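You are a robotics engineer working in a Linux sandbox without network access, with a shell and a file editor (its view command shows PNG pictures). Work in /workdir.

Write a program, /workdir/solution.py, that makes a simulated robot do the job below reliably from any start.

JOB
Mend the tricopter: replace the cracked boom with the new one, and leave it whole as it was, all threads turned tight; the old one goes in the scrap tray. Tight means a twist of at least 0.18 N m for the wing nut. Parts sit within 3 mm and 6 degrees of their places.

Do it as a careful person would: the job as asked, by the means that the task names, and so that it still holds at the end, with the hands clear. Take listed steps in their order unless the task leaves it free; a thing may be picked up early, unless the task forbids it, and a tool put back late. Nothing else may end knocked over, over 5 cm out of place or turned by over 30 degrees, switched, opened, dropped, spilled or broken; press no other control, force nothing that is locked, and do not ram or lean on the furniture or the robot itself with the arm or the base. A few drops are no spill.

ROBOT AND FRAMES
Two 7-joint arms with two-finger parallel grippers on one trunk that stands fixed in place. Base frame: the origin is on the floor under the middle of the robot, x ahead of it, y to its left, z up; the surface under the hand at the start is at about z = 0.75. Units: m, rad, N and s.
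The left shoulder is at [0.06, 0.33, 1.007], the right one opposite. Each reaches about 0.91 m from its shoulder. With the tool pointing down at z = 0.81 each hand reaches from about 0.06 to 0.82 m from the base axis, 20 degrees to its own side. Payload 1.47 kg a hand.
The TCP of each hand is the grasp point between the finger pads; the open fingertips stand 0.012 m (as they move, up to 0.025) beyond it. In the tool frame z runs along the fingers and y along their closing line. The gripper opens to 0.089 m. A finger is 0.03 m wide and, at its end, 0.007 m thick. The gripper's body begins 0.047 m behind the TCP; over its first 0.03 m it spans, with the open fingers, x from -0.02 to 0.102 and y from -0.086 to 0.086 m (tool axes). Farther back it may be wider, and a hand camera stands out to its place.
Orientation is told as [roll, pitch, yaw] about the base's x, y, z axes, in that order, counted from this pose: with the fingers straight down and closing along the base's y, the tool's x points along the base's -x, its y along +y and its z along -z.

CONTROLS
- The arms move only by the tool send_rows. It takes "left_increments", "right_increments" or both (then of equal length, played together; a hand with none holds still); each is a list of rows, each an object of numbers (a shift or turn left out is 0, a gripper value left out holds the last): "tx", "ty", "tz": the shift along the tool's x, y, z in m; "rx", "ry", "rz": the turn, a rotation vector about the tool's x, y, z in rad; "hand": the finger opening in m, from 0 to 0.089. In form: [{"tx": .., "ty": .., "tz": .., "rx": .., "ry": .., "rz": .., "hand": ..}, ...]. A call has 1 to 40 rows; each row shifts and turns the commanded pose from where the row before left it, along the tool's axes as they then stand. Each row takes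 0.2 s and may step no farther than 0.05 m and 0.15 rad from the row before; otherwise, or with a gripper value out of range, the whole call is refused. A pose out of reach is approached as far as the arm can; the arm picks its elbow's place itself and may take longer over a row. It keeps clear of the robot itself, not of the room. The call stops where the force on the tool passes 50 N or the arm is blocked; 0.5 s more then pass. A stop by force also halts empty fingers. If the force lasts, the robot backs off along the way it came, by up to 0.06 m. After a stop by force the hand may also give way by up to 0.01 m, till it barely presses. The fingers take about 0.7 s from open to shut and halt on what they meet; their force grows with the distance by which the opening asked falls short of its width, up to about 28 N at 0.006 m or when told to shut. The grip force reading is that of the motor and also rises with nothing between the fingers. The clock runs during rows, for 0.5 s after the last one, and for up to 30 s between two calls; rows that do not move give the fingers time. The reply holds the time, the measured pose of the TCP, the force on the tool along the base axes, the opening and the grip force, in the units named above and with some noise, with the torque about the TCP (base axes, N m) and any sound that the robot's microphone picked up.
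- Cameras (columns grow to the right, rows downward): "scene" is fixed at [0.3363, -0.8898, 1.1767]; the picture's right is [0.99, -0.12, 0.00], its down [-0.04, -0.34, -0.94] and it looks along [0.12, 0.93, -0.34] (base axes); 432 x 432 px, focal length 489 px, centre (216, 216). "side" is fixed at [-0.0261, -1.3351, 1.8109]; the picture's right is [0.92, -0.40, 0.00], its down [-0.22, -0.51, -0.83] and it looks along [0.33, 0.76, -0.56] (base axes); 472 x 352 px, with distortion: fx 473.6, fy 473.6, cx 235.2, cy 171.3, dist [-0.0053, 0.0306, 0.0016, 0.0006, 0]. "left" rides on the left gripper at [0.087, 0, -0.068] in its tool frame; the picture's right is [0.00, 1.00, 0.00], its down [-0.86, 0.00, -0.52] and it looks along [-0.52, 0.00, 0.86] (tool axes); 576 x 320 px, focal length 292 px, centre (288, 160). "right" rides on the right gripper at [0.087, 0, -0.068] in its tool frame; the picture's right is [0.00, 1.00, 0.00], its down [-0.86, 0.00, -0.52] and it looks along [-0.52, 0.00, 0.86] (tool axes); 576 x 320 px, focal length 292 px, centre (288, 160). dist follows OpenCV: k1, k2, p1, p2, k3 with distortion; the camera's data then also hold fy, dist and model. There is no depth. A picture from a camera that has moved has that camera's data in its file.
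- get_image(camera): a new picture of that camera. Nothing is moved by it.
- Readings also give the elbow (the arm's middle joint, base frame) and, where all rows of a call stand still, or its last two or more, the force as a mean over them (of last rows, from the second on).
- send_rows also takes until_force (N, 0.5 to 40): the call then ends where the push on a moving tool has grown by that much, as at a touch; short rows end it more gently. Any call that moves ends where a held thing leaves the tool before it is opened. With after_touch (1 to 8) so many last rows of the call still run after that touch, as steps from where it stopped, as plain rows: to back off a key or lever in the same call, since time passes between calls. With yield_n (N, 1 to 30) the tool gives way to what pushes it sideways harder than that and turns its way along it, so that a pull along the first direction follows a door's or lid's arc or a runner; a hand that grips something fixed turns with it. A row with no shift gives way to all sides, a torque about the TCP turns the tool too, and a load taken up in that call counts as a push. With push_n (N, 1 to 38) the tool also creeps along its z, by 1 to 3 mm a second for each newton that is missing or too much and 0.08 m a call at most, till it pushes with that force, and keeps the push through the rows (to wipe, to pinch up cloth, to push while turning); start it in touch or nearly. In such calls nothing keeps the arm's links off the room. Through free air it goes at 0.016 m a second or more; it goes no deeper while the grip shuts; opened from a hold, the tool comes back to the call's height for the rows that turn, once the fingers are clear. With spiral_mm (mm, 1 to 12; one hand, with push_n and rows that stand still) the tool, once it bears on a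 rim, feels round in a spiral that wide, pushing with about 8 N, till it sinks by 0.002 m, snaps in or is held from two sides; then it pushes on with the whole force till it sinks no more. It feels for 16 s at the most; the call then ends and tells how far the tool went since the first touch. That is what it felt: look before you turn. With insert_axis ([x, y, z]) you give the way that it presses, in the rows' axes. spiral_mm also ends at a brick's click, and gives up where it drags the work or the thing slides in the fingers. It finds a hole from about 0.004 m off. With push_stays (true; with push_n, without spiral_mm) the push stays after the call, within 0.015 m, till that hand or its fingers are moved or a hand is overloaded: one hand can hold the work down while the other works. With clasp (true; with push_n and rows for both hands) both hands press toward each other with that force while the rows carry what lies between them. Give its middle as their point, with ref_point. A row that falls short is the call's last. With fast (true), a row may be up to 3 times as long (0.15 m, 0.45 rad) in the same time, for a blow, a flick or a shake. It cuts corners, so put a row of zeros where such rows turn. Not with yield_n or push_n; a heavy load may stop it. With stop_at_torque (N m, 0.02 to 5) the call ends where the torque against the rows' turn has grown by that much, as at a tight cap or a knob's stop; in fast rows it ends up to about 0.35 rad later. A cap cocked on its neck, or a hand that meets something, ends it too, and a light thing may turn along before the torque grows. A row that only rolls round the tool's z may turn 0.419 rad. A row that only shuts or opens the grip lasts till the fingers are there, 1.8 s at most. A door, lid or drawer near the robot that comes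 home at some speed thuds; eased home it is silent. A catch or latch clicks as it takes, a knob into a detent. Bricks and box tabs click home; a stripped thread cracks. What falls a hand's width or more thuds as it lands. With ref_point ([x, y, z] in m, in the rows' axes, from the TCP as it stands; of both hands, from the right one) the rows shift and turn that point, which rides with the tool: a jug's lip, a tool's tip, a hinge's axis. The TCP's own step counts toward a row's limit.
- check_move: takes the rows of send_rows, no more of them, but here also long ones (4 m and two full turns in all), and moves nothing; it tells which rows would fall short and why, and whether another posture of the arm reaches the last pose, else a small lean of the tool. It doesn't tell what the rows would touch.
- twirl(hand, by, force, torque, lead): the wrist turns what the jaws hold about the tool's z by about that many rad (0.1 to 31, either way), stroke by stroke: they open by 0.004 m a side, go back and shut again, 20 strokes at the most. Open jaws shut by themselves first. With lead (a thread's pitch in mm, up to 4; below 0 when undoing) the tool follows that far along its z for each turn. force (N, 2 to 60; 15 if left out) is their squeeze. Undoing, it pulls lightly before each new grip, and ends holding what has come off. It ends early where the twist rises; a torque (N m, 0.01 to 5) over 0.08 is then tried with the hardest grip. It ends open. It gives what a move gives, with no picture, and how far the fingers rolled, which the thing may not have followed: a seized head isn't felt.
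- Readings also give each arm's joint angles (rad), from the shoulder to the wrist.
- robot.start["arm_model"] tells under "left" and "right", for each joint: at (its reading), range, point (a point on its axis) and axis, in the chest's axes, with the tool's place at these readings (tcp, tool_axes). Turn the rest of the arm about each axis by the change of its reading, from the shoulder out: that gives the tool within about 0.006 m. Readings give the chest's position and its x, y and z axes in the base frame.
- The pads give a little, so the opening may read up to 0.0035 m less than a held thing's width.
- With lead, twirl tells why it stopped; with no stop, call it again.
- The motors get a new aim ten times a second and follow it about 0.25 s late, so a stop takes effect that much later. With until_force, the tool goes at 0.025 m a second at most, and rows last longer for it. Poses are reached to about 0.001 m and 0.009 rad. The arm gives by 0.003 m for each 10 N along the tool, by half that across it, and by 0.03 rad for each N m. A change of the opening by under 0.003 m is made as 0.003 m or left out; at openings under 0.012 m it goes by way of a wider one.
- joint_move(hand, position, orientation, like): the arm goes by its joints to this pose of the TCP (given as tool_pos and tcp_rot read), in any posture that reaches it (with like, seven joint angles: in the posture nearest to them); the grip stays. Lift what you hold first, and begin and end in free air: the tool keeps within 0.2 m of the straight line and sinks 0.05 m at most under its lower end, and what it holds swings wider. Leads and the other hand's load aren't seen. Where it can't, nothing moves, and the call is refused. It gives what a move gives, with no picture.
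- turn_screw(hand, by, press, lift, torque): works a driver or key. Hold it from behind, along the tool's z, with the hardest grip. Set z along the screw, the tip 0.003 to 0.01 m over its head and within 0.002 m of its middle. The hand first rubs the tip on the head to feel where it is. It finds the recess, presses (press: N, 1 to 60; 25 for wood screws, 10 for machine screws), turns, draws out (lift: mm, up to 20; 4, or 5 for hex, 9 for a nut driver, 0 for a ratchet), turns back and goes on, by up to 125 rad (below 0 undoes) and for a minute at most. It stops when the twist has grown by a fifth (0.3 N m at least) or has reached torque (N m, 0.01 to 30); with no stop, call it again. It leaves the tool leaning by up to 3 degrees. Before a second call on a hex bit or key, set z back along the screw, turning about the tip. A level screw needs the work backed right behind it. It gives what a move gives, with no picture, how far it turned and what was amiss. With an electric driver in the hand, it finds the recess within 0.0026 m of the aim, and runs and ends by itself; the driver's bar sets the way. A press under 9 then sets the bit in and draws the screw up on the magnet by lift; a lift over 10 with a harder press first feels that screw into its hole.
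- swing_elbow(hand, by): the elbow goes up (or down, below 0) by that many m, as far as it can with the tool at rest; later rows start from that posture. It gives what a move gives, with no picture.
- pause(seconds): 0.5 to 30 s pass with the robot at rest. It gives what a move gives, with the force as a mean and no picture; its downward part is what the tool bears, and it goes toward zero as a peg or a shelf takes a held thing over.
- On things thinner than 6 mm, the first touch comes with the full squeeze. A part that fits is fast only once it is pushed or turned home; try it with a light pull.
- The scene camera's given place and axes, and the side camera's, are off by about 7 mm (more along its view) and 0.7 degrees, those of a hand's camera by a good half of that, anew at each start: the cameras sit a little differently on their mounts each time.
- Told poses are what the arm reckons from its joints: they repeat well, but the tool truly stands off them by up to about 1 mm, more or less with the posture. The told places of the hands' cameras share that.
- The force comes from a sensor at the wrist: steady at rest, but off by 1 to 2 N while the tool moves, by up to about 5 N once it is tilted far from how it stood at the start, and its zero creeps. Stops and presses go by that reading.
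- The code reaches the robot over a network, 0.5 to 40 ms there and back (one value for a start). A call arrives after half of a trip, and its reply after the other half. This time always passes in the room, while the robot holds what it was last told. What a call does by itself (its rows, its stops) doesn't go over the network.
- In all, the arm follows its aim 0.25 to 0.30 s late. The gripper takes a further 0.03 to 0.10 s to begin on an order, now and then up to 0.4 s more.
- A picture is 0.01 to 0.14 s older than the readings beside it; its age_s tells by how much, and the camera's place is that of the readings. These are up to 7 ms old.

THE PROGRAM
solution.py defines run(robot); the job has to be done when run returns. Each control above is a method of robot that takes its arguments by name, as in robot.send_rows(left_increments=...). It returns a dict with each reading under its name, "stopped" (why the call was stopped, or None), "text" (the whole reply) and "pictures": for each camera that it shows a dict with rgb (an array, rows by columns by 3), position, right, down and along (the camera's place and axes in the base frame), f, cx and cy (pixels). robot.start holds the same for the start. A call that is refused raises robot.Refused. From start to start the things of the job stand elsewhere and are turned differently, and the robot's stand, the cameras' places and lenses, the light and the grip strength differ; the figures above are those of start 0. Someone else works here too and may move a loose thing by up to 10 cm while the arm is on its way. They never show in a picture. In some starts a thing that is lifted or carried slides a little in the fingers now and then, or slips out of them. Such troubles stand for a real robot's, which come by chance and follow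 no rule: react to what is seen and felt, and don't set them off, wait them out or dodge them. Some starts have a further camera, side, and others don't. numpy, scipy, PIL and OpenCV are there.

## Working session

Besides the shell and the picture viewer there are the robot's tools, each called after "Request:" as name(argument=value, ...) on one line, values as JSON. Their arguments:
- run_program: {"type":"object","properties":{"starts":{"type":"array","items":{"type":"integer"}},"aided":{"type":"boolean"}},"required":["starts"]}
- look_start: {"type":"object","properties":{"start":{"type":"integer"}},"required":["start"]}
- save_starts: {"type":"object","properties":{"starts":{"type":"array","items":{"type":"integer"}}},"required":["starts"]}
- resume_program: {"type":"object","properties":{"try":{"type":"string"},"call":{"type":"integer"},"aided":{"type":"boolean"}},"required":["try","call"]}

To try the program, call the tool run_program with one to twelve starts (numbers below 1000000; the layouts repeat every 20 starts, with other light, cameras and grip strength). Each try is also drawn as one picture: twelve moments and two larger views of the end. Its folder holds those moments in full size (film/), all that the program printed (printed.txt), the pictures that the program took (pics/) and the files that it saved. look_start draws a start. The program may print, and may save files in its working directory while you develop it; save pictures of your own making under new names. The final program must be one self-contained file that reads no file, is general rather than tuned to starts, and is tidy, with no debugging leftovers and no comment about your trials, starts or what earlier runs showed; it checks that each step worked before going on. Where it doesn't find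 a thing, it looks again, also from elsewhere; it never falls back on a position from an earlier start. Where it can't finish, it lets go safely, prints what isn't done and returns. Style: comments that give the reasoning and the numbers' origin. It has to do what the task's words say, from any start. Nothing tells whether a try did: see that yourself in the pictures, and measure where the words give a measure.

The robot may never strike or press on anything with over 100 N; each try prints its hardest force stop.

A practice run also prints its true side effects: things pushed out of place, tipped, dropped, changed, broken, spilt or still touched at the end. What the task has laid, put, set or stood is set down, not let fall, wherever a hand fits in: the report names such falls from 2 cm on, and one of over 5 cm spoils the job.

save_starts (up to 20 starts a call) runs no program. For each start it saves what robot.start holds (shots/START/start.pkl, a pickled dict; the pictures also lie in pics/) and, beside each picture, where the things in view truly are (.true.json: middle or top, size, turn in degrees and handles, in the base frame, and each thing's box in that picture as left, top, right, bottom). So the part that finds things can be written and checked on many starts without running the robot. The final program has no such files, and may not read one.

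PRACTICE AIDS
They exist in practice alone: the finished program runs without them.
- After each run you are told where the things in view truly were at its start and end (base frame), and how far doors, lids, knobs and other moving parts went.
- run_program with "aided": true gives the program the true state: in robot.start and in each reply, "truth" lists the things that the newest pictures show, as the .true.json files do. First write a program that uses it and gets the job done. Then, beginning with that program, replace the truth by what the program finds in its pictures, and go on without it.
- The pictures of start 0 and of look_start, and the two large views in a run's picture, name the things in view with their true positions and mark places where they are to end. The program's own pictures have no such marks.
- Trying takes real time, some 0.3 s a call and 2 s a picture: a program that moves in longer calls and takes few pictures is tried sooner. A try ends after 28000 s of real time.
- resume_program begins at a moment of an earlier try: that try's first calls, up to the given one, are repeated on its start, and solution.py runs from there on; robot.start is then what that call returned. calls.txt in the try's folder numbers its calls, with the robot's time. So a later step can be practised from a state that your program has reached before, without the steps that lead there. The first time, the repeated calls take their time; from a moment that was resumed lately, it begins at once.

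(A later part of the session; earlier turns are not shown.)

View /workdir/v/m.png

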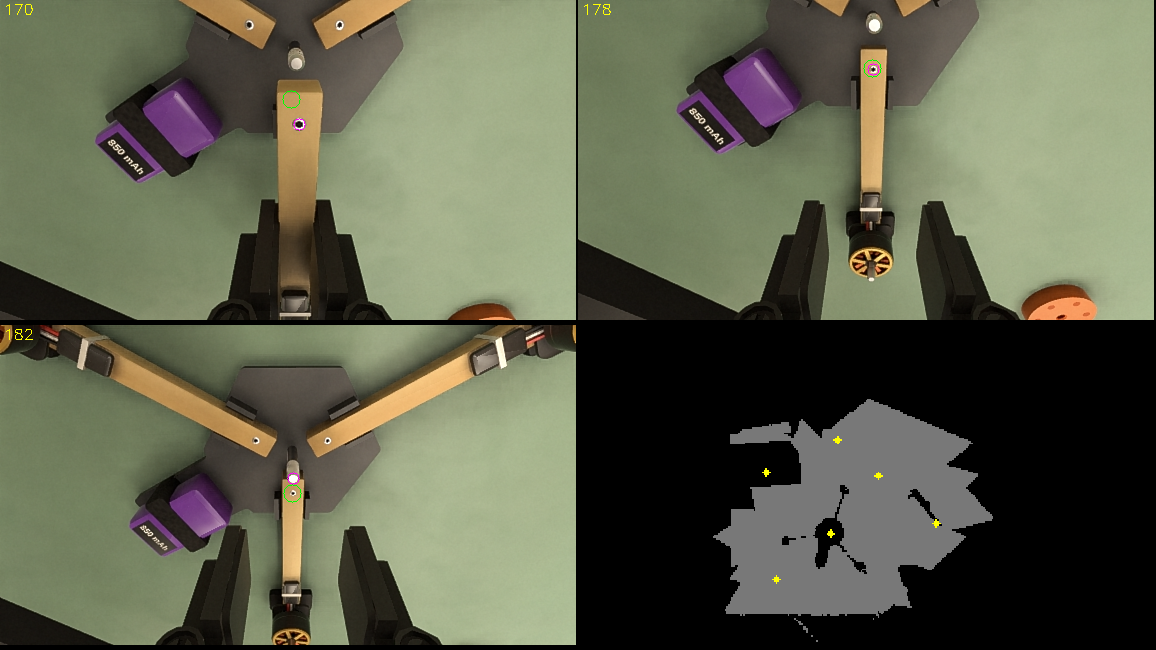

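```bash
cd /workdir && ls && wc -l see.py arm.py job.py dev.py && cat see.py
```

```text
__pycache__
arm.py
build.sh
cs.py
data.py
dev.py
e1.py
e10.py
e11.py
e2.py
e3.py
e4.py
e5.py
e6.py
e7.py
e8.py
e9.py
h.py
job.py
lay.py
lg.sh
lib0.py
lst.py
m1.py
mont.py
p1.py
pics
rect.py
runs
see.py
see_old.py
shots
solution.py
start0
t1.py
t10.py
t2.py
t3.py
t4.py
t5.py
t6.py
t7.py
t8.py
t9.py
v
v1.py
  592 see.py
  162 arm.py
  627 job.py
   57 dev.py
 1438 total
import math
from collections import namedtuple

import cv2
import numpy as np
from scipy.optimize import least_squares
from scipy.spatial.transform import Rotation

# ---------------------------------------------------------------- frames

FLIP = np.diag([-1.0, 1.0, -1.0])      # tool axes at roll = pitch = yaw = 0
UP = np.array([0.0, 0.0, 1.0])
THIRD = 2 * math.pi / 3


def wrap(angle, period=2 * math.pi):
    return (angle + period / 2) % period - period / 2


def heading(yaw):
    return np.array([math.cos(yaw), math.sin(yaw), 0.0])


def at(p, z):
    return np.array([p[0], p[1], z], float)


def apart(a, b):
    return math.hypot(a[0] - b[0], a[1] - b[1])


def frame(p, yaw=0.0, pitch=0.0, roll=0.0):
    T = np.eye(4)
    T[:3, :3] = Rotation.from_euler('xyz', [roll, pitch, yaw]).as_matrix()
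    T[:3, 3] = p
    return T


def place(T, points):
    return np.asarray(points, float) @ T[:3, :3].T + T[:3, 3]


def origin(T):
    return T[:3, 3].copy()


def yaw_of(T):
    return math.atan2(T[1, 0], T[0, 0])


def shifted(T, shift):
    return frame(shift) @ T


def raised(T, z):
    return shifted(T, (z - T[2, 3]) * UP)


def relative(A, B):
    return np.linalg.inv(A) @ B


def nudged(T, x):
    """T shifted over the table by x[0], x[1] and turned about the vertical by x[2]."""
    c, s = math.cos(x[2]), math.sin(x[2])
    N = T.copy()
    N[:2, :3] = np.array([[c, -s], [s, c]]) @ T[:2, :3]
    N[:2, 3] += x[:2]
    return N


def box(xs, ys, zs):
    return np.array([(x, y, z) for x in xs for y in ys for z in zs], float)


def ring(radius, z, n, x=0.0, phase=0.0):
    a = phase + np.arange(n) * 2 * math.pi / n
    return np.stack([x + radius * np.cos(a), radius * np.sin(a), np.full(n, float(z))], 1)


def drum(radius, zs, n=16, x=0.0, phase=0.0):
    return np.vstack([ring(radius, z, n, x, phase) for z in zs])


# ---------------------------------------------------------------- the parts

PLATE = drum(0.050, (0.0, 0.006), 6, phase=math.pi / 6)
PIN_R = 0.021
WOOD = box((-0.009, 0.074), (-0.006, 0.006), (0.006, 0.018))
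NECK = box((0.074, 0.099), (-0.006, 0.006), (0.006, 0.022))
MOTOR = drum(0.014, (0.019, 0.038), 12, x=0.111)
FOOT = box((0.099, 0.123), (-0.017, 0.017), (0.0, 0.006))
BOOM = (WOOD, NECK, MOTOR, FOOT)
RIVET = np.array([0.0, 0.0, 0.018])
DISC = drum(0.0275, (0.0, 0.012))
DOTS = ring(0.0198, 0.012, 6)
TRAY = box((-0.1, 0.1), (-0.05, 0.05), (0.0, 0.03))


def lying(side):
    """A boom on its side rests on its inner end, the foot's edge and the motor."""
    return frame((0, 0, 0.006), 0, -0.085) @ frame((0, 0, 0), roll=side * 1.66) @ frame((0, 0, -0.012))


# ---------------------------------------------------------------- pictures

CELL = 0.005
GRID = np.stack(np.meshgrid(np.arange(0.1, 1.05, CELL), np.arange(-0.8, 0.7, CELL), [0.0], indexing='ij'), -1)[:, :, 0]


def depth(mask):
    return cv2.distanceTransform(np.pad(mask, 1).astype(np.uint8), cv2.DIST_L2, 5)[1:-1, 1:-1] * CELL


def morph(mask, kind, size):
    return cv2.morphologyEx(mask.astype(np.uint8), kind, np.ones((size, size))) > 0


class View:
    def __init__(self, picture, mount, gap):
        self.f = picture['f']
        self.centre = np.array([picture['cx'], picture['cy']])
        self.told = np.array(picture['position']), np.array([picture[k] for k in ('right', 'down', 'along')]).T
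        self.remount(mount)
        rgb = np.asarray(picture['rgb'], np.float32)
        r, g, b = rgb.transpose(2, 0, 1)
        greenish = (g > r) & (g > 1.05 * b) & (g > 50)
        cloth = np.median(rgb[greenish], 0) if greenish.sum() > 2000 else np.float32([135, 155, 125])
        self.norm = rgb / (cloth * np.float32([1.2, 1.0, 1.09]))
        self.glare = np.clip((rgb.min(2) - 205) / 30, 0, 1)
        self.warm = self.norm[..., 0] - self.norm[..., 2]
        r, g, b = cv2.GaussianBlur(self.norm, (0, 0), 0.7).transpose(2, 0, 1) + 0.01
        sat, hue = (r - b) / r, (g - b) / np.maximum(r - b, 1e-3)
        self.open = ~self.fingers(gap, r.shape)
        self.green = (g - r) / np.maximum(g, 0.3) / 0.167
        self.table = (self.green > 0.55) & (abs(b / g - 0.917) < 0.1) & (g > 0.33)
        vivid = r - b > 0.1
        self.wood = vivid & (sat > 0.2) & (hue > 0.46) & (hue < 0.95)
        self.orange = vivid & (sat > 0.42) & (hue <= 0.46) & (hue > 0.04 + 0.2 * sat)
        self.red = vivid & (sat > 0.42) & (hue <= 0.04 + 0.2 * sat)
        self.purple = (b > 1.35 * g) & (r > 1.1 * g) & (b > 0.3)
        plain = ~(self.table | vivid | self.purple) & self.open
        self.dark = plain & (g < 0.6)
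        self.pale = plain & (g > 0.45) & (abs(self.green) < 0.55)

    def remount(self, mount):
        p, axes = self.told
        self.eye = p + axes @ mount[:3]
        self.axes = axes @ Rotation.from_rotvec(mount[3:]).as_matrix()

    def fingers(self, gap, shape):
        axes = np.array([[0.0, 1.0, 0.0], [-0.8559, 0.0, -0.5172], [-0.5172, 0.0, 0.8559]]).T
        mask = np.zeros(shape, np.uint8)
        for s in (-1, 1):
            inner = gap / 2 - 0.003
            for part in (box((-0.018, 0.018), (s * inner, s * (inner + 0.021)), (-0.04, fingertip(gap) + 0.003)),
                         box((-0.018, 0.018), (s * inner, s * (inner + 0.036)), (-0.045, fingertip(gap) - 0.03))):
                q = (part - (0.087, 0.0, -0.068)) @ axes
                uv = self.centre + self.f * q[:, :2] / q[:, 2:]
                cv2.fillConvexPoly(mask, cv2.convexHull(uv.astype(np.int32)), 1)
        return mask > 0

    def pixels(self, points):
        q = (np.asarray(points) - self.eye) @ self.axes
        return self.centre + self.f * q[..., :2] / np.maximum(q[..., 2:], 0.02)

    def onto(self, uv, z):
        d = (np.asarray(uv, float) - self.centre) / self.f
        d = np.concatenate([d, np.ones_like(d[..., :1])], -1) @ self.axes.T
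        return self.eye + d * (z - self.eye[2]) / np.minimum(d[..., 2:], -0.05)

    def sample(self, layer, uv, border=cv2.BORDER_CONSTANT):
        uv = np.asarray(uv, np.float32)
        flat = uv.reshape(-1, uv.shape[-2], 2)
        out = cv2.remap(np.asarray(layer, np.float32), flat[..., 0], flat[..., 1], cv2.INTER_LINEAR, borderMode=border)
        return out.reshape(uv.shape[:-1])

    def share(self, layer, points):
        return float(self.sample(layer, self.pixels(points)).mean())

    def patch(self, centre, half, step):
        s = np.arange(-round(half / step), round(half / step) + 1) * step
        points = np.stack([*np.meshgrid(centre[0] + s, centre[1] + s), np.full((len(s), len(s)), centre[2])], -1)
        return points, self.pixels(points)

    def plan(self, layer, z):
        return self.sample(layer, self.pixels(GRID + z * UP))

    def hull(self, points):
        uv = self.pixels(points)
        return uv, cv2.convexHull(uv.astype(np.float32), returnPoints=False)[:, 0]


def fingertip(gap):
    swing = 0.0355 - (0.089 - gap) / 2
    return math.sqrt(0.055 ** 2 - swing ** 2) - 0.030


def blobs(mask, least):
    n, labels, stats, _ = cv2.connectedComponentsWithStats(mask.astype(np.uint8))
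    return [np.argwhere(labels == i)[:, ::-1] for i in range(1, n) if stats[i, cv2.CC_STAT_AREA] >= least]


class Evidence:
    """A map of +1 for and -1 against a part, ready to be summed over outlines."""

    def __init__(self, view, weight):
        self.view = view
        padded = np.pad(np.asarray(weight, np.float32), 1)
        self.sums = np.cumsum(padded, 1)

    def polygon(self, uv):
        step = np.roll(uv, -1, 0) - uv
        n = int(min(60, max(3, np.abs(step[:, 1]).max() / 2)))
        t = (np.arange(n)[:, None] + 0.5) / n
        rim = uv[:, None] + t * step[:, None] + (0.5, 1.0)
        return float(self.view.sample(self.sums, rim, cv2.BORDER_REPLICATE).mean(1) @ step[:, 1])

    def __call__(self, points):
        uv, hull = self.view.hull(points)
        return self.polygon(uv[hull])


def climb(score, start, steps, rounds, move=nudged):
    """Pattern search: try a step each way in each direction, halve the steps when none helps."""
    x, steps = np.zeros(len(steps)), np.diag(steps)
    best = score(start)
    for _ in range(rounds):
        for _ in range(25):
            before = best
            for step in (*steps, *-steps):
                value = score(move(start, x + step))
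                if value > best + 1e-6:
                    best, x = value, x + step
            if best == before:
                break
        steps = steps / 2
    return best, move(start, x)


def edges(view, layer, corners, T, reach, contrast, keep):
    uv, hull = view.hull(place(T, corners))
    points, normals = [], []
    for a, b in zip(hull, np.roll(hull, -1)):
        side = uv[b] - uv[a]
        n = int(min(60, np.linalg.norm(side) / 3))
        if n > 2:
            t = (np.arange(1, n - 1)[:, None] + 0.5) / n
            points.append(corners[a] + t * (corners[b] - corners[a]))
            normals.append(np.tile(np.array([side[1], -side[0]]) / np.linalg.norm(side), (len(t), 1)))
    if not points:
        return np.zeros((0, 3)), np.zeros((0, 2)), np.zeros((0, 2))
    points, normals = np.vstack(points), np.vstack(normals)
    uv = view.pixels(place(T, points))
    s = np.arange(-reach - 3, reach + 3.1, 0.5)
    profile = view.sample(layer, uv[:, None] + s[:, None] * normals[:, None])
    fall = profile[:, :-6] - profile[:, 6:]
    peak = fall[:, 3:-3].argmax(1) + 3
    top = fall[np.arange(len(fall)), peak]
    weight = np.clip(fall - 0.6 * top[:, None], 1e-9, None) * (abs(np.arange(fall.shape[1]) - peak[:, None]) <= 4)
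    found = uv + (weight @ s[3:-3] / weight.sum(1))[:, None] * normals
    inside = (np.abs(found - view.centre) < view.centre - 5).all(1)
    good = (top > contrast) & inside & keep(points, found, normals)
    return points[good], normals[good], found[good]


def edge_misses(view, T, found):
    points, normals, uv = found
    return ((view.pixels(place(T, points)) - uv) * normals).sum(1)


def solve(misses, x, scale=0.01):
    return least_squares(misses, x, x_scale=scale, loss='cauchy', f_scale=0.7).x


def outline(view, T, parts, border=0):
    mask = np.zeros(np.add(view.table.shape, 2 * border), np.uint8)
    for part in parts:
        uv, hull = view.hull(place(T, part))
        cv2.fillConvexPoly(mask, np.round(np.clip(uv[hull], -2000, 2000) + border).astype(np.int32), 1)
    return mask > 0


def filled(view, layer, T, parts):
    mask = outline(view, T, parts) & view.open
    return (layer & mask).sum() / max(1, mask.sum())


def shown(view, T, parts):
    return (outline(view, T, parts) & view.open).sum() / max(1, outline(view, T, parts, 300).sum())


def snugness(view, T, parts, margin=0.008):
    """Overlap of a part's outline with what is not table near it."""
    mask = outline(view, T, parts)
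    near = morph(mask, cv2.MORPH_DILATE, 2 * round(margin * view.f / np.linalg.norm(view.eye - origin(T))) + 1)
    mask, thing = mask & view.open, ~view.table & view.open & near
    return (mask & thing).sum() / max(1, (mask | thing).sum())


# ---- clamp disc

def find_dots(view, near):
    points, uv = view.patch(near, 0.042, 0.0004)
    red = cv2.GaussianBlur(view.sample(view.norm[..., 0], uv), (0, 0), 1.0)
    orange = view.sample(view.orange, uv)
    shifts = [(round(10 * math.sin(a)), round(10 * math.cos(a))) for a in np.arange(12) * math.pi / 6]
    around = np.min([np.roll(red, s, (0, 1)) for s in shifts], 0)
    within = np.min([np.roll(orange, s, (0, 1)) for s in shifts], 0) > 0.5
    dip = cv2.GaussianBlur(np.clip(1 - red / np.maximum(around, 0.1), 0, 0.3) * within, (0, 0), 2.0)
    dots = []
    for i, j in np.argwhere((dip == cv2.dilate(dip, np.ones((9, 9)))) & (dip > 0.03)):
        if 8 < min(i, j) and max(i, j) < len(red) - 9:
            window = np.s_[i - 8:i + 9, j - 8:j + 9]
            weight = around[i, j] - red[window]
            weight = np.clip(weight - 0.35 * weight.max(), 1e-9, None)
            dots.append((weight[..., None] * points[window]).sum((0, 1)) / weight.sum())
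    dots = np.array(dots)
    best = (3.0, None)
    for a in dots:
        for b in dots:
            for steps in (1, 2, 3):
                chord, half = b - a, steps * math.pi / 6
                c = (a + b) / 2 + np.cross(UP, chord) / 2 / math.tan(half)
                if abs(apart(a, c) / DOTS[0, 0] - 1) > 0.2 or apart(c, near) > 0.016:
                    continue
                T = frame(c - (0, 0, DOTS[0, 2]), math.atan2(a[1] - c[1], a[0] - c[0]))
                gaps = np.linalg.norm(place(T, ring(apart(a, c), DOTS[0, 2], 6))[:, None] - dots, axis=2)
                hit = gaps.min(1) < 0.0025
                score = hit.sum() - 100 * gaps.min(1)[hit].sum()
                if score > best[0]:
                    best = score, (T, DOTS[hit], view.pixels(dots[gaps.argmin(1)[hit]]))
    return best[1]


def orange_spots(view, z):
    """Middles of the orange patches that have the disc's size if they lie at height z."""
    found = []
    for blob in blobs(cv2.morphologyEx(view.orange.astype(np.uint8), cv2.MORPH_OPEN, np.ones((3, 3))), 120):
        (x, y), radius = cv2.minEnclosingCircle(view.onto(blob, z)[:, :2].astype(np.float32) * 1000)
        if 20 < radius < 42:
            found.append(np.array([x / 1000, y / 1000, z]))
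    return found


def find_disc(view, z):
    """The disc lying flat with its underside at z: (pose, dots of the model, their pixels)."""
    for near in orange_spots(view, z + 0.01):
        found = find_dots(view, at(near, z + DOTS[0, 2]))
        if found:
            T, dots, uv = found
            T = nudged(T, solve(lambda x: (view.pixels(place(nudged(T, x), dots)) - uv).ravel(), np.zeros(3)))
            return T, dots, uv
    return None


# ---- booms

def boom_score(view):
    wood = Evidence(view, 1.0 * (view.wood | view.red) + 0.6 * view.pale - (view.table | view.purple | view.orange) - 0.4 * view.dark)
    black = Evidence(view, 0.4 * view.open + 0.5 * view.dark - 1.4 * (view.table | view.purple))

    def score(T):
        return wood(place(T, WOOD)) + sum(share * black(place(T, part)) for part, share in
                                          ((NECK, 0.6), (MOTOR, 0.8), (FOOT, 0.4)))
    return score


def boom_nudged(T, x):
    """Along and across the boom, turning about its middle, which keeps the search's directions apart."""
    u = heading(yaw_of(T))
    v = np.cross(UP, u)
    return nudged(T, [*(x[0] * u + (x[1] - 0.055 * x[2]) * v)[:2], x[2]])


def boom_quality(view, T):
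    if shown(view, T, BOOM) < 0.8 or filled(view, view.wood, T, [WOOD]) < 0.15 or filled(view, view.red, T, BOOM) > 0.15:
        return 0.0
    colours = filled(view, view.wood | view.pale | view.red, T, [WOOD]) + filled(view, view.dark, T, [NECK, MOTOR, FOOT])
    return snugness(view, T, BOOM) * min(1.0, 0.4 + 0.5 * colours) - 0.04 * (not upright(T))


def find_booms(view, z, wanted=lambda p: True):
    """Booms that stand or lie at height z, as (snugness, pose), the best first."""
    score, found = boom_score(view), []
    sticks = blobs(morph(view.wood | view.red, cv2.MORPH_CLOSE, 5), 60) + blobs(morph(view.open & ~view.table, cv2.MORPH_OPEN, 3), 200)
    for blob in sticks:
        points = view.onto(blob, z + 0.015)
        middle = points.mean(0)
        spread, axes = np.linalg.eigh(np.cov(points[:, :2].T))
        length, width = np.sqrt(12 * np.maximum(spread[::-1], 0))
        if not (0.028 < length < 0.21 and width < 0.07 and length > 1.8 * width and wanted(middle)) or \
                view.share(view.table, at(middle, z) + ring(0.05, 0, 24)) < 0.2:
            continue
        tries = []
        for yaw in math.atan2(axes[1, 1], axes[0, 1]) + np.array([0, math.pi]):
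            for rest in (np.eye(4), lying(1), lying(-1)):
                seeds = [frame(at(middle - s * heading(yaw), z), yaw) @ rest for s in np.arange(0.0, 0.1, 0.008)]
                _, T = climb(score, max(seeds, key=score), (0.004, 0.004, 0.06), 4, boom_nudged)
                tries.append((boom_quality(view, T), T))
        found.append(max(tries, key=lambda t: t[0]))
    return sorted(found, key=lambda f: -f[0])


def upright(T):
    return T[2, 2] > 0.9


def find_rivet(view, T, half=0.006):
    """Pixel of the rivet: a spot 4 mm wide that differs from the even, wooden ring round it."""
    step = 0.00025
    points, uv = view.patch(place(T, RIVET), half + 0.004, step)
    colour = np.stack([view.sample(view.norm[..., c], uv) for c in range(3)], -1)
    r = np.hypot(*np.meshgrid(*[np.arange(-16, 17) * step] * 2))

    def mean(layer, kernel):
        return cv2.filter2D(layer, -1, np.float32(kernel / kernel.sum()))
    rim, core = abs(r - 0.0035) < 0.0004, r < 0.0018
    around = mean(colour, rim)
    uneven = np.sqrt(np.abs(mean(colour ** 2, rim) - around ** 2).sum(2))
    differs = np.sqrt(np.abs(mean(colour ** 2, core) - 2 * around * mean(colour, core) + around ** 2).sum(2))
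    wooden = mean(view.sample(view.wood | (view.pale & (view.norm[..., 0] > 0.85)), uv), rim) > 0.8
    score = ((differs - 2 * uneven) * wooden / (around[..., 0] + 0.1))[16:-16, 16:-16]
    if score.max() < 0.08:
        return None
    i, j = np.array(np.unravel_index(score.argmax(), score.shape)) + 16
    window = np.s_[i - 16:i + 17, j - 16:j + 17]
    weight = np.clip(np.linalg.norm(colour[window] - around[i, j], axis=2) / differs[i, j] - 0.25, 0, 0.4) * (r < 0.0032)
    return view.pixels((weight[..., None] * points[window]).sum((0, 1)) / weight.sum())


def fit_boom(view, T):
    """An upright boom near T: its line by its outline, its place along that line by the rivet."""
    _, T = climb(boom_score(view), T, (0.002, 0.002, 0.03), 4, boom_nudged)
    uv = find_rivet(view, T, 0.008)
    if uv is None:
        return None
    rivet, motor = view.onto(uv, T[2, 3] + RIVET[2]), place(T, (0.09, 0, 0))
    return frame(at(rivet, T[2, 3]), math.atan2(motor[1] - rivet[1], motor[0] - rivet[0]))


# ---- hub

def seat(hub, k=0):
    return hub @ frame((0, 0, 0), k * THIRD) @ frame((PIN_R, 0, 0))


def fit_hub(view, T):
    def keep(points, uv, normals):
        return (view.sample(view.table, uv + 4 * normals) > 0.5) & \
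            (view.sample(view.dark | view.pale, uv - 3 * normals) > 0.5)
    x = np.zeros(3)
    for reach in (6, 3):
        found = edges(view, -view.norm[..., 1], PLATE, nudged(T, x), reach, 0.1, keep)
        x = solve(lambda x: np.r_[edge_misses(view, nudged(T, x), found), x / (0.01, 0.01, 0.2)], x)
    T = nudged(T, x)
    on_edge = found[0][abs(edge_misses(view, T, found)) < 1]
    sides = np.round(np.arctan2(on_edge[:, 1], on_edge[:, 0]) / (math.pi / 3)).astype(int) % 6
    return T if len(on_edge) >= 15 and (np.bincount(sides) >= 3).sum() >= 3 else None


def stick(first, last):
    return np.linspace((first, 0, 0.017), (last, 0, 0.017), 30)


def cracked(view, T):
    return view.share(view.red, place(T, stick(0.015, 0.07))) > 0.06


def find_hub(view, z, prior=None):
    timber = view.wood | view.red | view.pale
    wood = Evidence(view, 1.0 * timber - 0.4 * view.pale - view.table - view.purple)
    plate = Evidence(view, 1.0 * (view.open & ~view.table) - view.table)

    def score(T):
        return plate(place(T, PLATE)) + sum(wood(place(seat(T, k), WOOD)) for k in range(3))
    inside = depth(morph(view.plan(view.open & ~(view.table | view.red | view.purple), z + 0.01) > 0.5, cv2.MORPH_CLOSE, 5))
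    while inside.max() > 0.028:
        middle = GRID[np.unravel_index(inside.argmax(), inside.shape)]
        inside[np.linalg.norm(GRID - middle, axis=2) < 0.08] = 0
        if view.share(view.table, at(middle, z) + ring(0.085, 0, 36)) < 0.25:
            continue
        tries = [climb(score, frame(at(middle, z), yaw), (0.008, 0.008, 0.1), 2) for yaw in np.arange(6) * THIRD / 6]
        _, T = climb(score, max(tries, key=lambda t: t[0])[1], (0.002, 0.002, 0.03), 3)
        if snugness(view, T, [PLATE] + [place(seat(np.eye(4), k), WOOD) for k in range(3)]) < 0.55:
            continue
        seats = [k for k in range(3) if view.share(timber, place(seat(T, k), stick(0.03, 0.07))) > 0.5]
        if prior is not None and len(seats) >= 2:
            return frame(origin(T), yaw_of(prior) + wrap(yaw_of(T) - yaw_of(prior), THIRD))
        taped = [k for k in seats if cracked(view, seat(T, k))]
        if len(seats) >= 2 and len(taped) == 1:
            return frame(origin(T), yaw_of(T) + taped[0] * THIRD)
    return None


# ---- tray

def find_tray(view, z, prior=None):
    evidence = Evidence(view, 1.0 * view.red - view.table)

    def score(T):
        return evidence(place(T, TRAY)) - (0 if prior is None else 2000 * apart(origin(T), origin(prior)))
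    seeds = [] if prior is None else [prior]
    for blob in blobs(view.red, 600):
        middle = view.onto(blob, z + 0.02).mean(0)
        seeds += [frame(at(middle, z), yaw) for yaw in np.arange(4) * math.pi / 4]
    if not seeds:
        return None
    _, T = max((climb(score, T, (0.02, 0.02, 0.2), 5) for T in seeds), key=lambda t: t[0])
    fits = snugness(view, T, [TRAY], 0.015) > 0.75 and filled(view, view.red, T, [TRAY]) > 0.5
    return T if fits and shown(view, T, [TRAY]) > (0.5 if prior is None else 0.2) else None


# ---- wing nut

def prism(outline, shift):
    """Faces of a convex outline drawn out along shift, each as (corners, outward normal)."""
    sides = [np.array([a, b, b + shift, a + shift]) for a, b in zip(outline, np.roll(outline, -1, 0))]
    middle, faces = outline.mean(0) + shift / 2, []
    for face in (outline, outline + shift, *sides):
        normal = np.cross(face[1] - face[0], face[2] - face[1])
        faces.append((face, normal * np.sign(normal @ (face[0] - middle)) / np.linalg.norm(normal)))
    return faces


NUT_SOLIDS = [prism(ring(0.0086, 0, 12), 0.0108 * UP)] + [
    prism(ring(0.0059, -0.002, 8, x, math.pi / 8)[:, [0, 2, 1]] + 0.0154 * UP, np.array([0, 0.004, 0]))
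    for x in (-0.0126, 0.0126)]
NUT = np.vstack([face for solid in NUT_SOLIDS for face, _ in solid[:2]])


def greyness(view):
    r, g, b = view.norm.transpose(2, 0, 1) + 0.01
    grey = np.clip(np.minimum(1.25 - 1.5 * (g - r) / g / 0.167, (0.68 - (r - b) / r) / 0.4), 0, 1)
    return np.maximum(grey * ~(view.purple | view.wood), view.glare) * view.open


def nut_picture(view, T, corner, size):
    canvas = np.zeros((3 * size, 3 * size), np.uint8)
    eye = (view.eye - origin(T)) @ T[:3, :3]
    for solid in sorted(NUT_SOLIDS, key=lambda s: -np.linalg.norm(s[0][0].mean(0) - eye)):
        for face, normal in solid:
            ray = face[0] - eye
            if ray @ normal < 0:
                skyward = (ray - 2 * (ray @ normal) * normal) @ T[2, :3] > 0
                inward = normal[0] * face[0, 0] < -0.003 and upright(T)
                uv = (view.pixels(place(T, face)) - corner) * 3 + 1
                cv2.fillConvexPoly(canvas, np.round(uv * 16).astype(np.int32), 255 * int(skyward or inward), shift=4)
    return cv2.resize(canvas, (size, size), interpolation=cv2.INTER_AREA) / 255


def fit_nut(view, grey, seeds):
    uv = np.vstack([view.pixels(place(T, NUT)) for T in seeds])
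    corner, size = np.floor(uv.min(0) - 12).astype(int), min(200, int(np.ptp(uv, axis=0).max()) + 24)
    seen = cv2.warpAffine(grey, np.float32([[1, 0, -corner[0]], [0, 1, -corner[1]]]), (size, size))

    def score(T):
        drawn = cv2.GaussianBlur(nut_picture(view, T, corner, size), (0, 0), 0.8)
        return float((drawn * (2 * seen - drawn)).sum())
    tries = [climb(score, T, (0.002, 0.002, 0.15), 2) for T in sorted(seeds, key=score)[-3:]]
    _, T = climb(score, max(tries, key=lambda t: t[0])[1], (0.0005, 0.0005, 0.04), 3)
    uv, hull = view.hull(place(T, NUT))
    near = cv2.fillConvexPoly(np.zeros((size, size), np.uint8), (uv[hull] - corner).astype(np.int32), 1)
    drawn = nut_picture(view, T, corner, size)
    either = np.maximum(drawn, seen) * morph(near, cv2.MORPH_DILATE, 7)
    return np.minimum(drawn, seen).sum() / max(1.0, either.sum()), T


def standing_nuts(p):
    return [frame(p, yaw) for yaw in np.arange(12) * math.pi / 12]


def bored(view, T):
    rim, bore = (np.median(view.sample(view.norm[..., 1], view.pixels(place(T, ring(r, 0.0108, 16))))) for r in (0.0062, 0.002))
    return bore < 0.8 * rim and view.share(view.open, place(T, NUT)) > 0.9


def find_nut(view, z, prior=None):
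    grey = greyness(view)
    if prior is not None:
        quality, T = fit_nut(view, grey, [prior])
        if quality > 0.68 and bored(view, T):
            return T
    found = []
    for blob in blobs(morph((grey > 0.6) & (view.norm[..., 1] > 0.45), cv2.MORPH_CLOSE, 3), 25):
        points = view.onto(blob, z + 0.012)
        if 0.012 < np.ptp(points, axis=0).max() < 0.05:
            middle = np.median(points, 0)
            if view.share(view.table, middle + ring(0.03, -0.012, 24)) > 0.3:
                found.append(fit_nut(view, grey, standing_nuts(at(middle, z))))
    quality, T = max((f for f in found if bored(view, f[1])), key=lambda f: f[0], default=(0, None))
    return T if quality > 0.62 else None
```

```bash
cd /workdir && cat arm.py && cat dev.py && cat build.sh lg.sh h.py
```

```text
# ---------------------------------------------------------------- the arms

class Mishap(Exception):
    """A step went wrong; it can be begun again after a new look."""


class Slip(Mishap):
    pass


ROW_KEYS = ('tx', 'ty', 'tz', 'rx', 'ry', 'rz')


def angles(T):
    return Rotation.from_matrix(T[:3, :3]).as_euler('xyz')


def turn_between(A, B):
    return Rotation.from_matrix(relative(A, B)[:3, :3]).magnitude()


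class Arm:
    def __init__(self, robot, side):
        self.robot, self.side = robot, side
        self.sign = 1 if side == 'left' else -1
        start = robot.start
        self.shoulder = start['chest position'] + start['arm_model'][side]['point'][0] @ np.array(start['chest axes'])
        self.mount = np.zeros(6)
        self.width = None
        self.read(start)
        self.aim = self.pose

    def read(self, reply):
        side = self.side
        roll, pitch, yaw = reply[side + '_tcp_rot']
        self.pose = frame(reply[side + '_tool_pos'], yaw, pitch, roll)
        self.force = np.array(reply.get(side + '_mean force', reply[side + '_wrist_force']))
        self.twist = reply[side + '_wrist_torque'][2]
        self.gap = reply[side + '_finger_gap']
        self.wrist = reply[side + '_joint angles'][6]

    def look(self):
        return View(self.robot.get_image(camera=self.side)['pictures'][self.side], self.mount, self.gap)

    def bearing(self, p):
        return math.atan2(p[1] - self.shoulder[1], p[0] - self.shoulder[0])

    def wrist_at(self, p, yaw):
        return wrap(self.sign * (yaw - self.bearing(p)) - math.pi)

    def yaw_for(self, p, wrist):
        return self.bearing(p) + self.sign * (wrist + math.pi)

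    def nearest_yaw(self, T, period, wrist):
        wanted = self.yaw_for(origin(T), wrist)
        return wanted + wrap(yaw_of(T) - wanted, period)

    def reach(self, z):
        return 0.076 + math.sqrt(0.649 ** 2 - (z - self.shoulder[2] + 0.247) ** 2)

    def in_reach(self, p):
        out = np.clip(apart(p, self.shoulder), 0.25, self.reach(p[2]) - 0.02)
        return at(self.shoulder + out * heading(self.bearing(p)), p[2])

    def row(self, shift=(0, 0, 0), turn=(0, 0, 0)):
        shift, turn = np.round(shift, 4), np.round(turn, 4)
        step = frame(shift)
        step[:3, :3] = Rotation.from_rotvec(turn).as_matrix()
        self.aim = self.aim @ step
        return dict(zip(ROW_KEYS, map(float, [*FLIP @ shift, *FLIP @ turn])))

    def line(self, goal, step=0.04, turn=None):
        start, first = origin(self.aim), angles(self.aim)
        shift, change = origin(goal) - start, wrap(angles(goal) - first)
        change[2] = change[2] if turn is None else turn
        n = max(1, math.ceil(max(np.linalg.norm(shift) / step, np.linalg.norm(change) / 0.14)))
        rows = []
        for t in np.arange(1, n + 1) / n:
            ahead = relative(self.aim, frame(start + t * shift, *(first + t * change)[::-1]))
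            rows.append(self.row(origin(ahead), Rotation.from_matrix(ahead[:3, :3]).as_rotvec()))
        return rows

    def spin(self, angle, step=0.4):
        n = math.ceil(abs(angle) / step)
        return [self.row(turn=(0, 0, angle / n)) for _ in range(n)]

    def play(self, rows, **how):
        for i in range(0, len(rows), 40):
            reply = self.robot.send_rows(**{self.side + '_increments': rows[i:i + 40]}, **how)
            self.read(reply)
            if reply['stopped']:
                self.aim = self.pose
                break
        if self.width is not None and self.gap < self.width - 0.003:
            self.width = None
            raise Slip('it slipped out of the fingers')
        return reply['stopped']

    def winding(self, goal):
        short = wrap(yaw_of(goal) - yaw_of(self.aim))
        swing = self.bearing(origin(goal)) - self.bearing(origin(self.aim))

        def end(turn):
            return abs(self.wrist + self.sign * (turn - swing))
        turns = [short + k * 2 * math.pi for k in (0, -1, 1)]
        if min(map(end, turns)) > 2.6:
            aim = self.aim
            for turn in (t for t in turns if end(t) < 3.7):
                rows, self.aim = self.line(goal, 0.05, turn), aim
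                rows = rows if len(rows) <= 40 else None
                if rows and 'every row is in reach' in self.robot.check_move(**{self.side + '_increments': rows})['text']:
                    return turn
        return min(turns, key=end)

    def lift_elbow(self):
        self.read(self.robot.swing_elbow(hand=self.side, by=0.3))

    def go(self, goal, step=0.04, gap=None, exact=False, **how):
        for _ in range(3):
            far = apart(origin(goal), origin(self.aim)) > 0.08 or turn_between(goal, self.aim) > 0.6
            rows = self.line(goal, step, self.winding(goal))
            if gap is not None:
                rows[0]['hand'] = gap
            stop = self.play(rows, **how)
            if stop:
                raise Mishap('the hand was stopped: ' + stop)
            miss, skew = np.linalg.norm(origin(goal) - origin(self.pose)), turn_between(goal, self.pose)
            if miss > 0.004 or skew > 0.04:
                self.lift_elbow()
                self.aim = self.pose
                continue
            if far:
                self.lift_elbow()
            if exact and (np.linalg.norm(origin(goal) - origin(self.pose)) > 0.0007 or skew > 0.008):
                self.aim = self.pose
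                self.play(self.line(goal))
            return
        raise Mishap('the %s hand cannot reach there' % self.side)

    def by(self, shift):
        return shifted(self.aim, shift)

    def lower(self, z, force=3.0, slow=0.012):
        rows = self.line(raised(self.aim, z + slow), 0.005) if self.aim[2, 3] > z + slow + 0.001 else []
        rows += self.line(raised(self.aim, z), 0.001)
        return self.play(rows, until_force=force) is not None

    def rest(self):
        self.play([{}] * 4)
        return self.force

    def grip(self, width, squeeze=0.011):
        self.play([{'hand': max(0.0, width - squeeze)}])
        if abs(self.gap - width) > 0.003:
            raise Mishap('the fingers closed on %.0f mm instead of %.0f' % (1000 * self.gap, 1000 * width))
        self.width = self.gap

    def release(self, gap):
        self.width = None
        self.play([{'hand': gap}])


# ======== development only
import json as _json, traceback as _tb, builtins as _b
np.set_printoptions(suppress=True, linewidth=200, precision=4)
_S = dict(n=0, t=0.0, truth=[], rec=[])
def _log(*a):
    with open('log.txt', 'a') as f: _b.print(f"{_S['n']:3d} {_S['t']:5.0f}", *a, file=f)
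def print(*a): _b.print(*a); _log('PRINT', *a)
def _who(): return '>'.join(f.name for f in _tb.extract_stack() if not f.name.startswith('_') and f.name in vars(Job) and f.name not in ('persist', 'travel', 'look'))
class _Robot:
    def __init__(s, r): s.r = r; s.start = r.start; s.Refused = r.Refused
    def __getattr__(s, k):
        def _f(**kw):
            _S['n'] += 1
            o = getattr(s.r, k)(**kw); _S['t'] = o.get('time', _S['t'])
            side = 'left' if 'left_increments' in kw or kw.get('hand') == 'left' or kw.get('camera') == 'left' else 'right'
            if k == 'get_image':
                _S['truth'] = o.get('truth', []); a = getattr(_S['job'], side)
                _S['rec'].append(dict(n=_S['n'], tag=_who(), side=side, pose=a.pose.tolist(), gap=a.gap, mount=list(a.mount), z=_S['job'].z, truth=_S['truth'], where={k: v.tolist() for k, v in _S['job'].where.items()}))
                _json.dump(_S['rec'], open('rec.json', 'w')); _log('pic', _who())
            elif k == 'check_move': _log('check', o['text'][:150])
            elif k == 'send_rows':
                h = [l for l in o['text'].split('\n') if 'heard' in l]
                _log(side[0], _who(), len(kw[side + '_increments']), 'p', o[side + '_tool_pos'], 'y', o[side + '_tcp_rot'][2], 'q7', o[side + '_joint angles'][6], 'F', o.get(side + '_mean force', o[side + '_wrist_force']), 'T', o[side + '_wrist_torque'][2], 'g', o[side + '_finger_gap'], ('STOP ' + o['stopped'][:40]) if o['stopped'] else '', *h)
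            return o
        return _f
def _true(name, T):
    n = {'hub': 'tricopter hub', 'tray': 'scrap tray', 'old boom': 'cracked boom', 'new boom': 'boom'}.get(name, name); out = []
    for t in _S['truth']:
        if t['name'] == n:
            y = math.radians(t['yaw']); c = np.array(t['centre'])
            if name == 'hub': c = c + 0.02975 * heading(y + math.pi / 2); y -= math.pi / 6
            if 'boom' in name: c = c - 0.0585 * heading(y)
            out.append((apart(c, origin(T)) if T is not None else 0, c, y, t['tilt'], t['foot_top_z']))
    if not out: return ''
    _, c, y, tilt, z = min(out, key=lambda o: o[0])
    if T is None: return f'truth {c} tilt {tilt} z {z}'
    per = {'clamp disc': math.pi / 3, 'wing nut': math.pi, 'tray': math.pi}.get(name, 2 * math.pi)
    return f"err {((origin(T) - c)[:2] * 1000).round(1)} {math.degrees(wrap(yaw_of(T) - y, per)):.1f} tilt {tilt} z {z}"
def _wrap(cls, k, f):
    g = getattr(cls, k)
    def _w(*a, **kw):
        o = g(*a, **kw); f(o, *a); return o
    setattr(cls, k, _w)
_wrap(Job, '__init__', lambda o, j, r: _S.update(job=j))
_wrap(Job, 'spy', lambda T, j, v, n: _log('  spy', n, None if T is None else (origin(T), round(math.degrees(yaw_of(T)), 1), round(T[2, 2], 2)), _true(n, T)))
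_wrap(Job, 'over_hub', lambda o, j, f: _log('  hub', origin(j.where['hub']), round(math.degrees(yaw_of(j.where['hub'])), 1), _true('hub', j.where['hub'])))
_wrap(Job, 'feel_table', lambda o, j: _log('  table', j.z))
_wrap(Job, 'calibrate', lambda o, j: _log('  mount', j.right.mount))
_wrap(Job, 'rivet_miss', lambda o, j: _log('  rivet miss', None if o is None else o * 1000))
_wrap(Job, 'fetch', lambda o, j, a, n: _log('  inside', n, origin(o) * 1000, yaw_of(o)))
_run = run
def run(robot):
    try: _run(_Robot(robot))
    except Exception:
        _log(_tb.format_exc()); raise
#!/bin/bash
cd /workdir; cat see.py arm.py job.py > solution.py
for f in "$@"; do cat $f >> solution.py; done
python3 -m py_compile solution.py && python3 -m pyflakes solution.py 2>/dev/null; wc -l solution.py
#!/bin/bash
# lg.sh run [from] [to] : compact log
awk -v a=${2:-0} -v b=${3:-9999} '$1>=a && $1<=b' runs/$1/log.txt | grep -v ' pic ' | sed 's/take_nut_off>//; s/take_disc_off>//; s/scrap_old_boom>//g; s/fit_new_boom>//; s/put_disc_back>//; s/screw_nut_on>//; s/survey>//; s/, /,/g; s/array//; s/np.float64//; s/  */ /g' | cut -c1-${W:-150}
import json,glob,os,sys,time,pickle,numpy as np,cv2
from data import load,tile
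exec(open('see.py').read()+open('arm.py').read()+open('job.py').read())
np.set_printoptions(suppress=True,linewidth=200,precision=4)
def pics(run,ns=None):
    out=[]
    fs=[f for f in sorted(glob.glob(f'runs/{run}/pics/*_right.png')+glob.glob(f'runs/{run}/pics/*_left.png')) if '/000_' not in f]
    rec=json.load(open(f'runs/{run}/rec.json'))
    for r,f in zip(rec,fs[len(fs)-len(rec):]):
        if ns is not None and r['n'] not in ns: continue
        p=load(f); p.update(r); p['v']=View(p,np.array(r['mount']),r['gap']); p['where']={k:np.array(v) for k,v in r['where'].items()}; out.append(p)
    return out
def draw(im,v,T,parts,col=(0,255,255)):
    for c in parts:
        uv,h=v.hull(place(T,c)); cv2.polylines(im,[(uv[h]*16).astype(np.int32)],True,col,1,cv2.LINE_AA,4)
def label(im,s): cv2.putText(im,s,(3,14),0,0.5,(255,255,0)); return im
def classes(v):
    im=np.zeros(v.table.shape+(3,),np.uint8)+np.uint8([0,0,255])
    for k,c in (('table',(0,110,0)),('dark',(40,40,40)),('pale',(200,200,200)),('wood',(230,200,100)),('orange',(255,120,0)),('red',(255,0,0)),('purple',(150,0,200))): im[getattr(v,k)]=c
    return im
def tpose(t):
    y=math.radians(t['yaw']); c=np.array(t['centre']); n=t['name']
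    if n=='tricopter hub': return frame(at(c+0.02975*heading(y+math.pi/2),0.75),y-math.pi/6)
    if 'boom' in n: return frame(at(c-0.0585*heading(y),0.75),y)
    return frame(at(c,t['foot_top_z'][0]),y)
def truths(p,*names): return [t for t in p['truth'] if t['name'] in names]
def err(T,G,per=2*math.pi): d=G[:3,:3].T@(origin(T)-origin(G))*1000; return np.array([d[0],d[1],math.degrees(wrap(yaw_of(T)-yaw_of(G),per))]).round(1)
def startpics():
    for i in range(20):
        S=pickle.load(open(f'shots/{i}/start.pkl','rb'))
        tr=json.load(open(glob.glob(f'shots/{i}/pics/*scene.true.json')[0])); tr=tr if isinstance(tr,list) else tr['things']
        for side in('right','left'):
            p=dict(S['pictures'][side]); p.update(v=View(p,np.zeros(6),0.089),truth=tr,n=i,side=side,tag='start'); yield p
```

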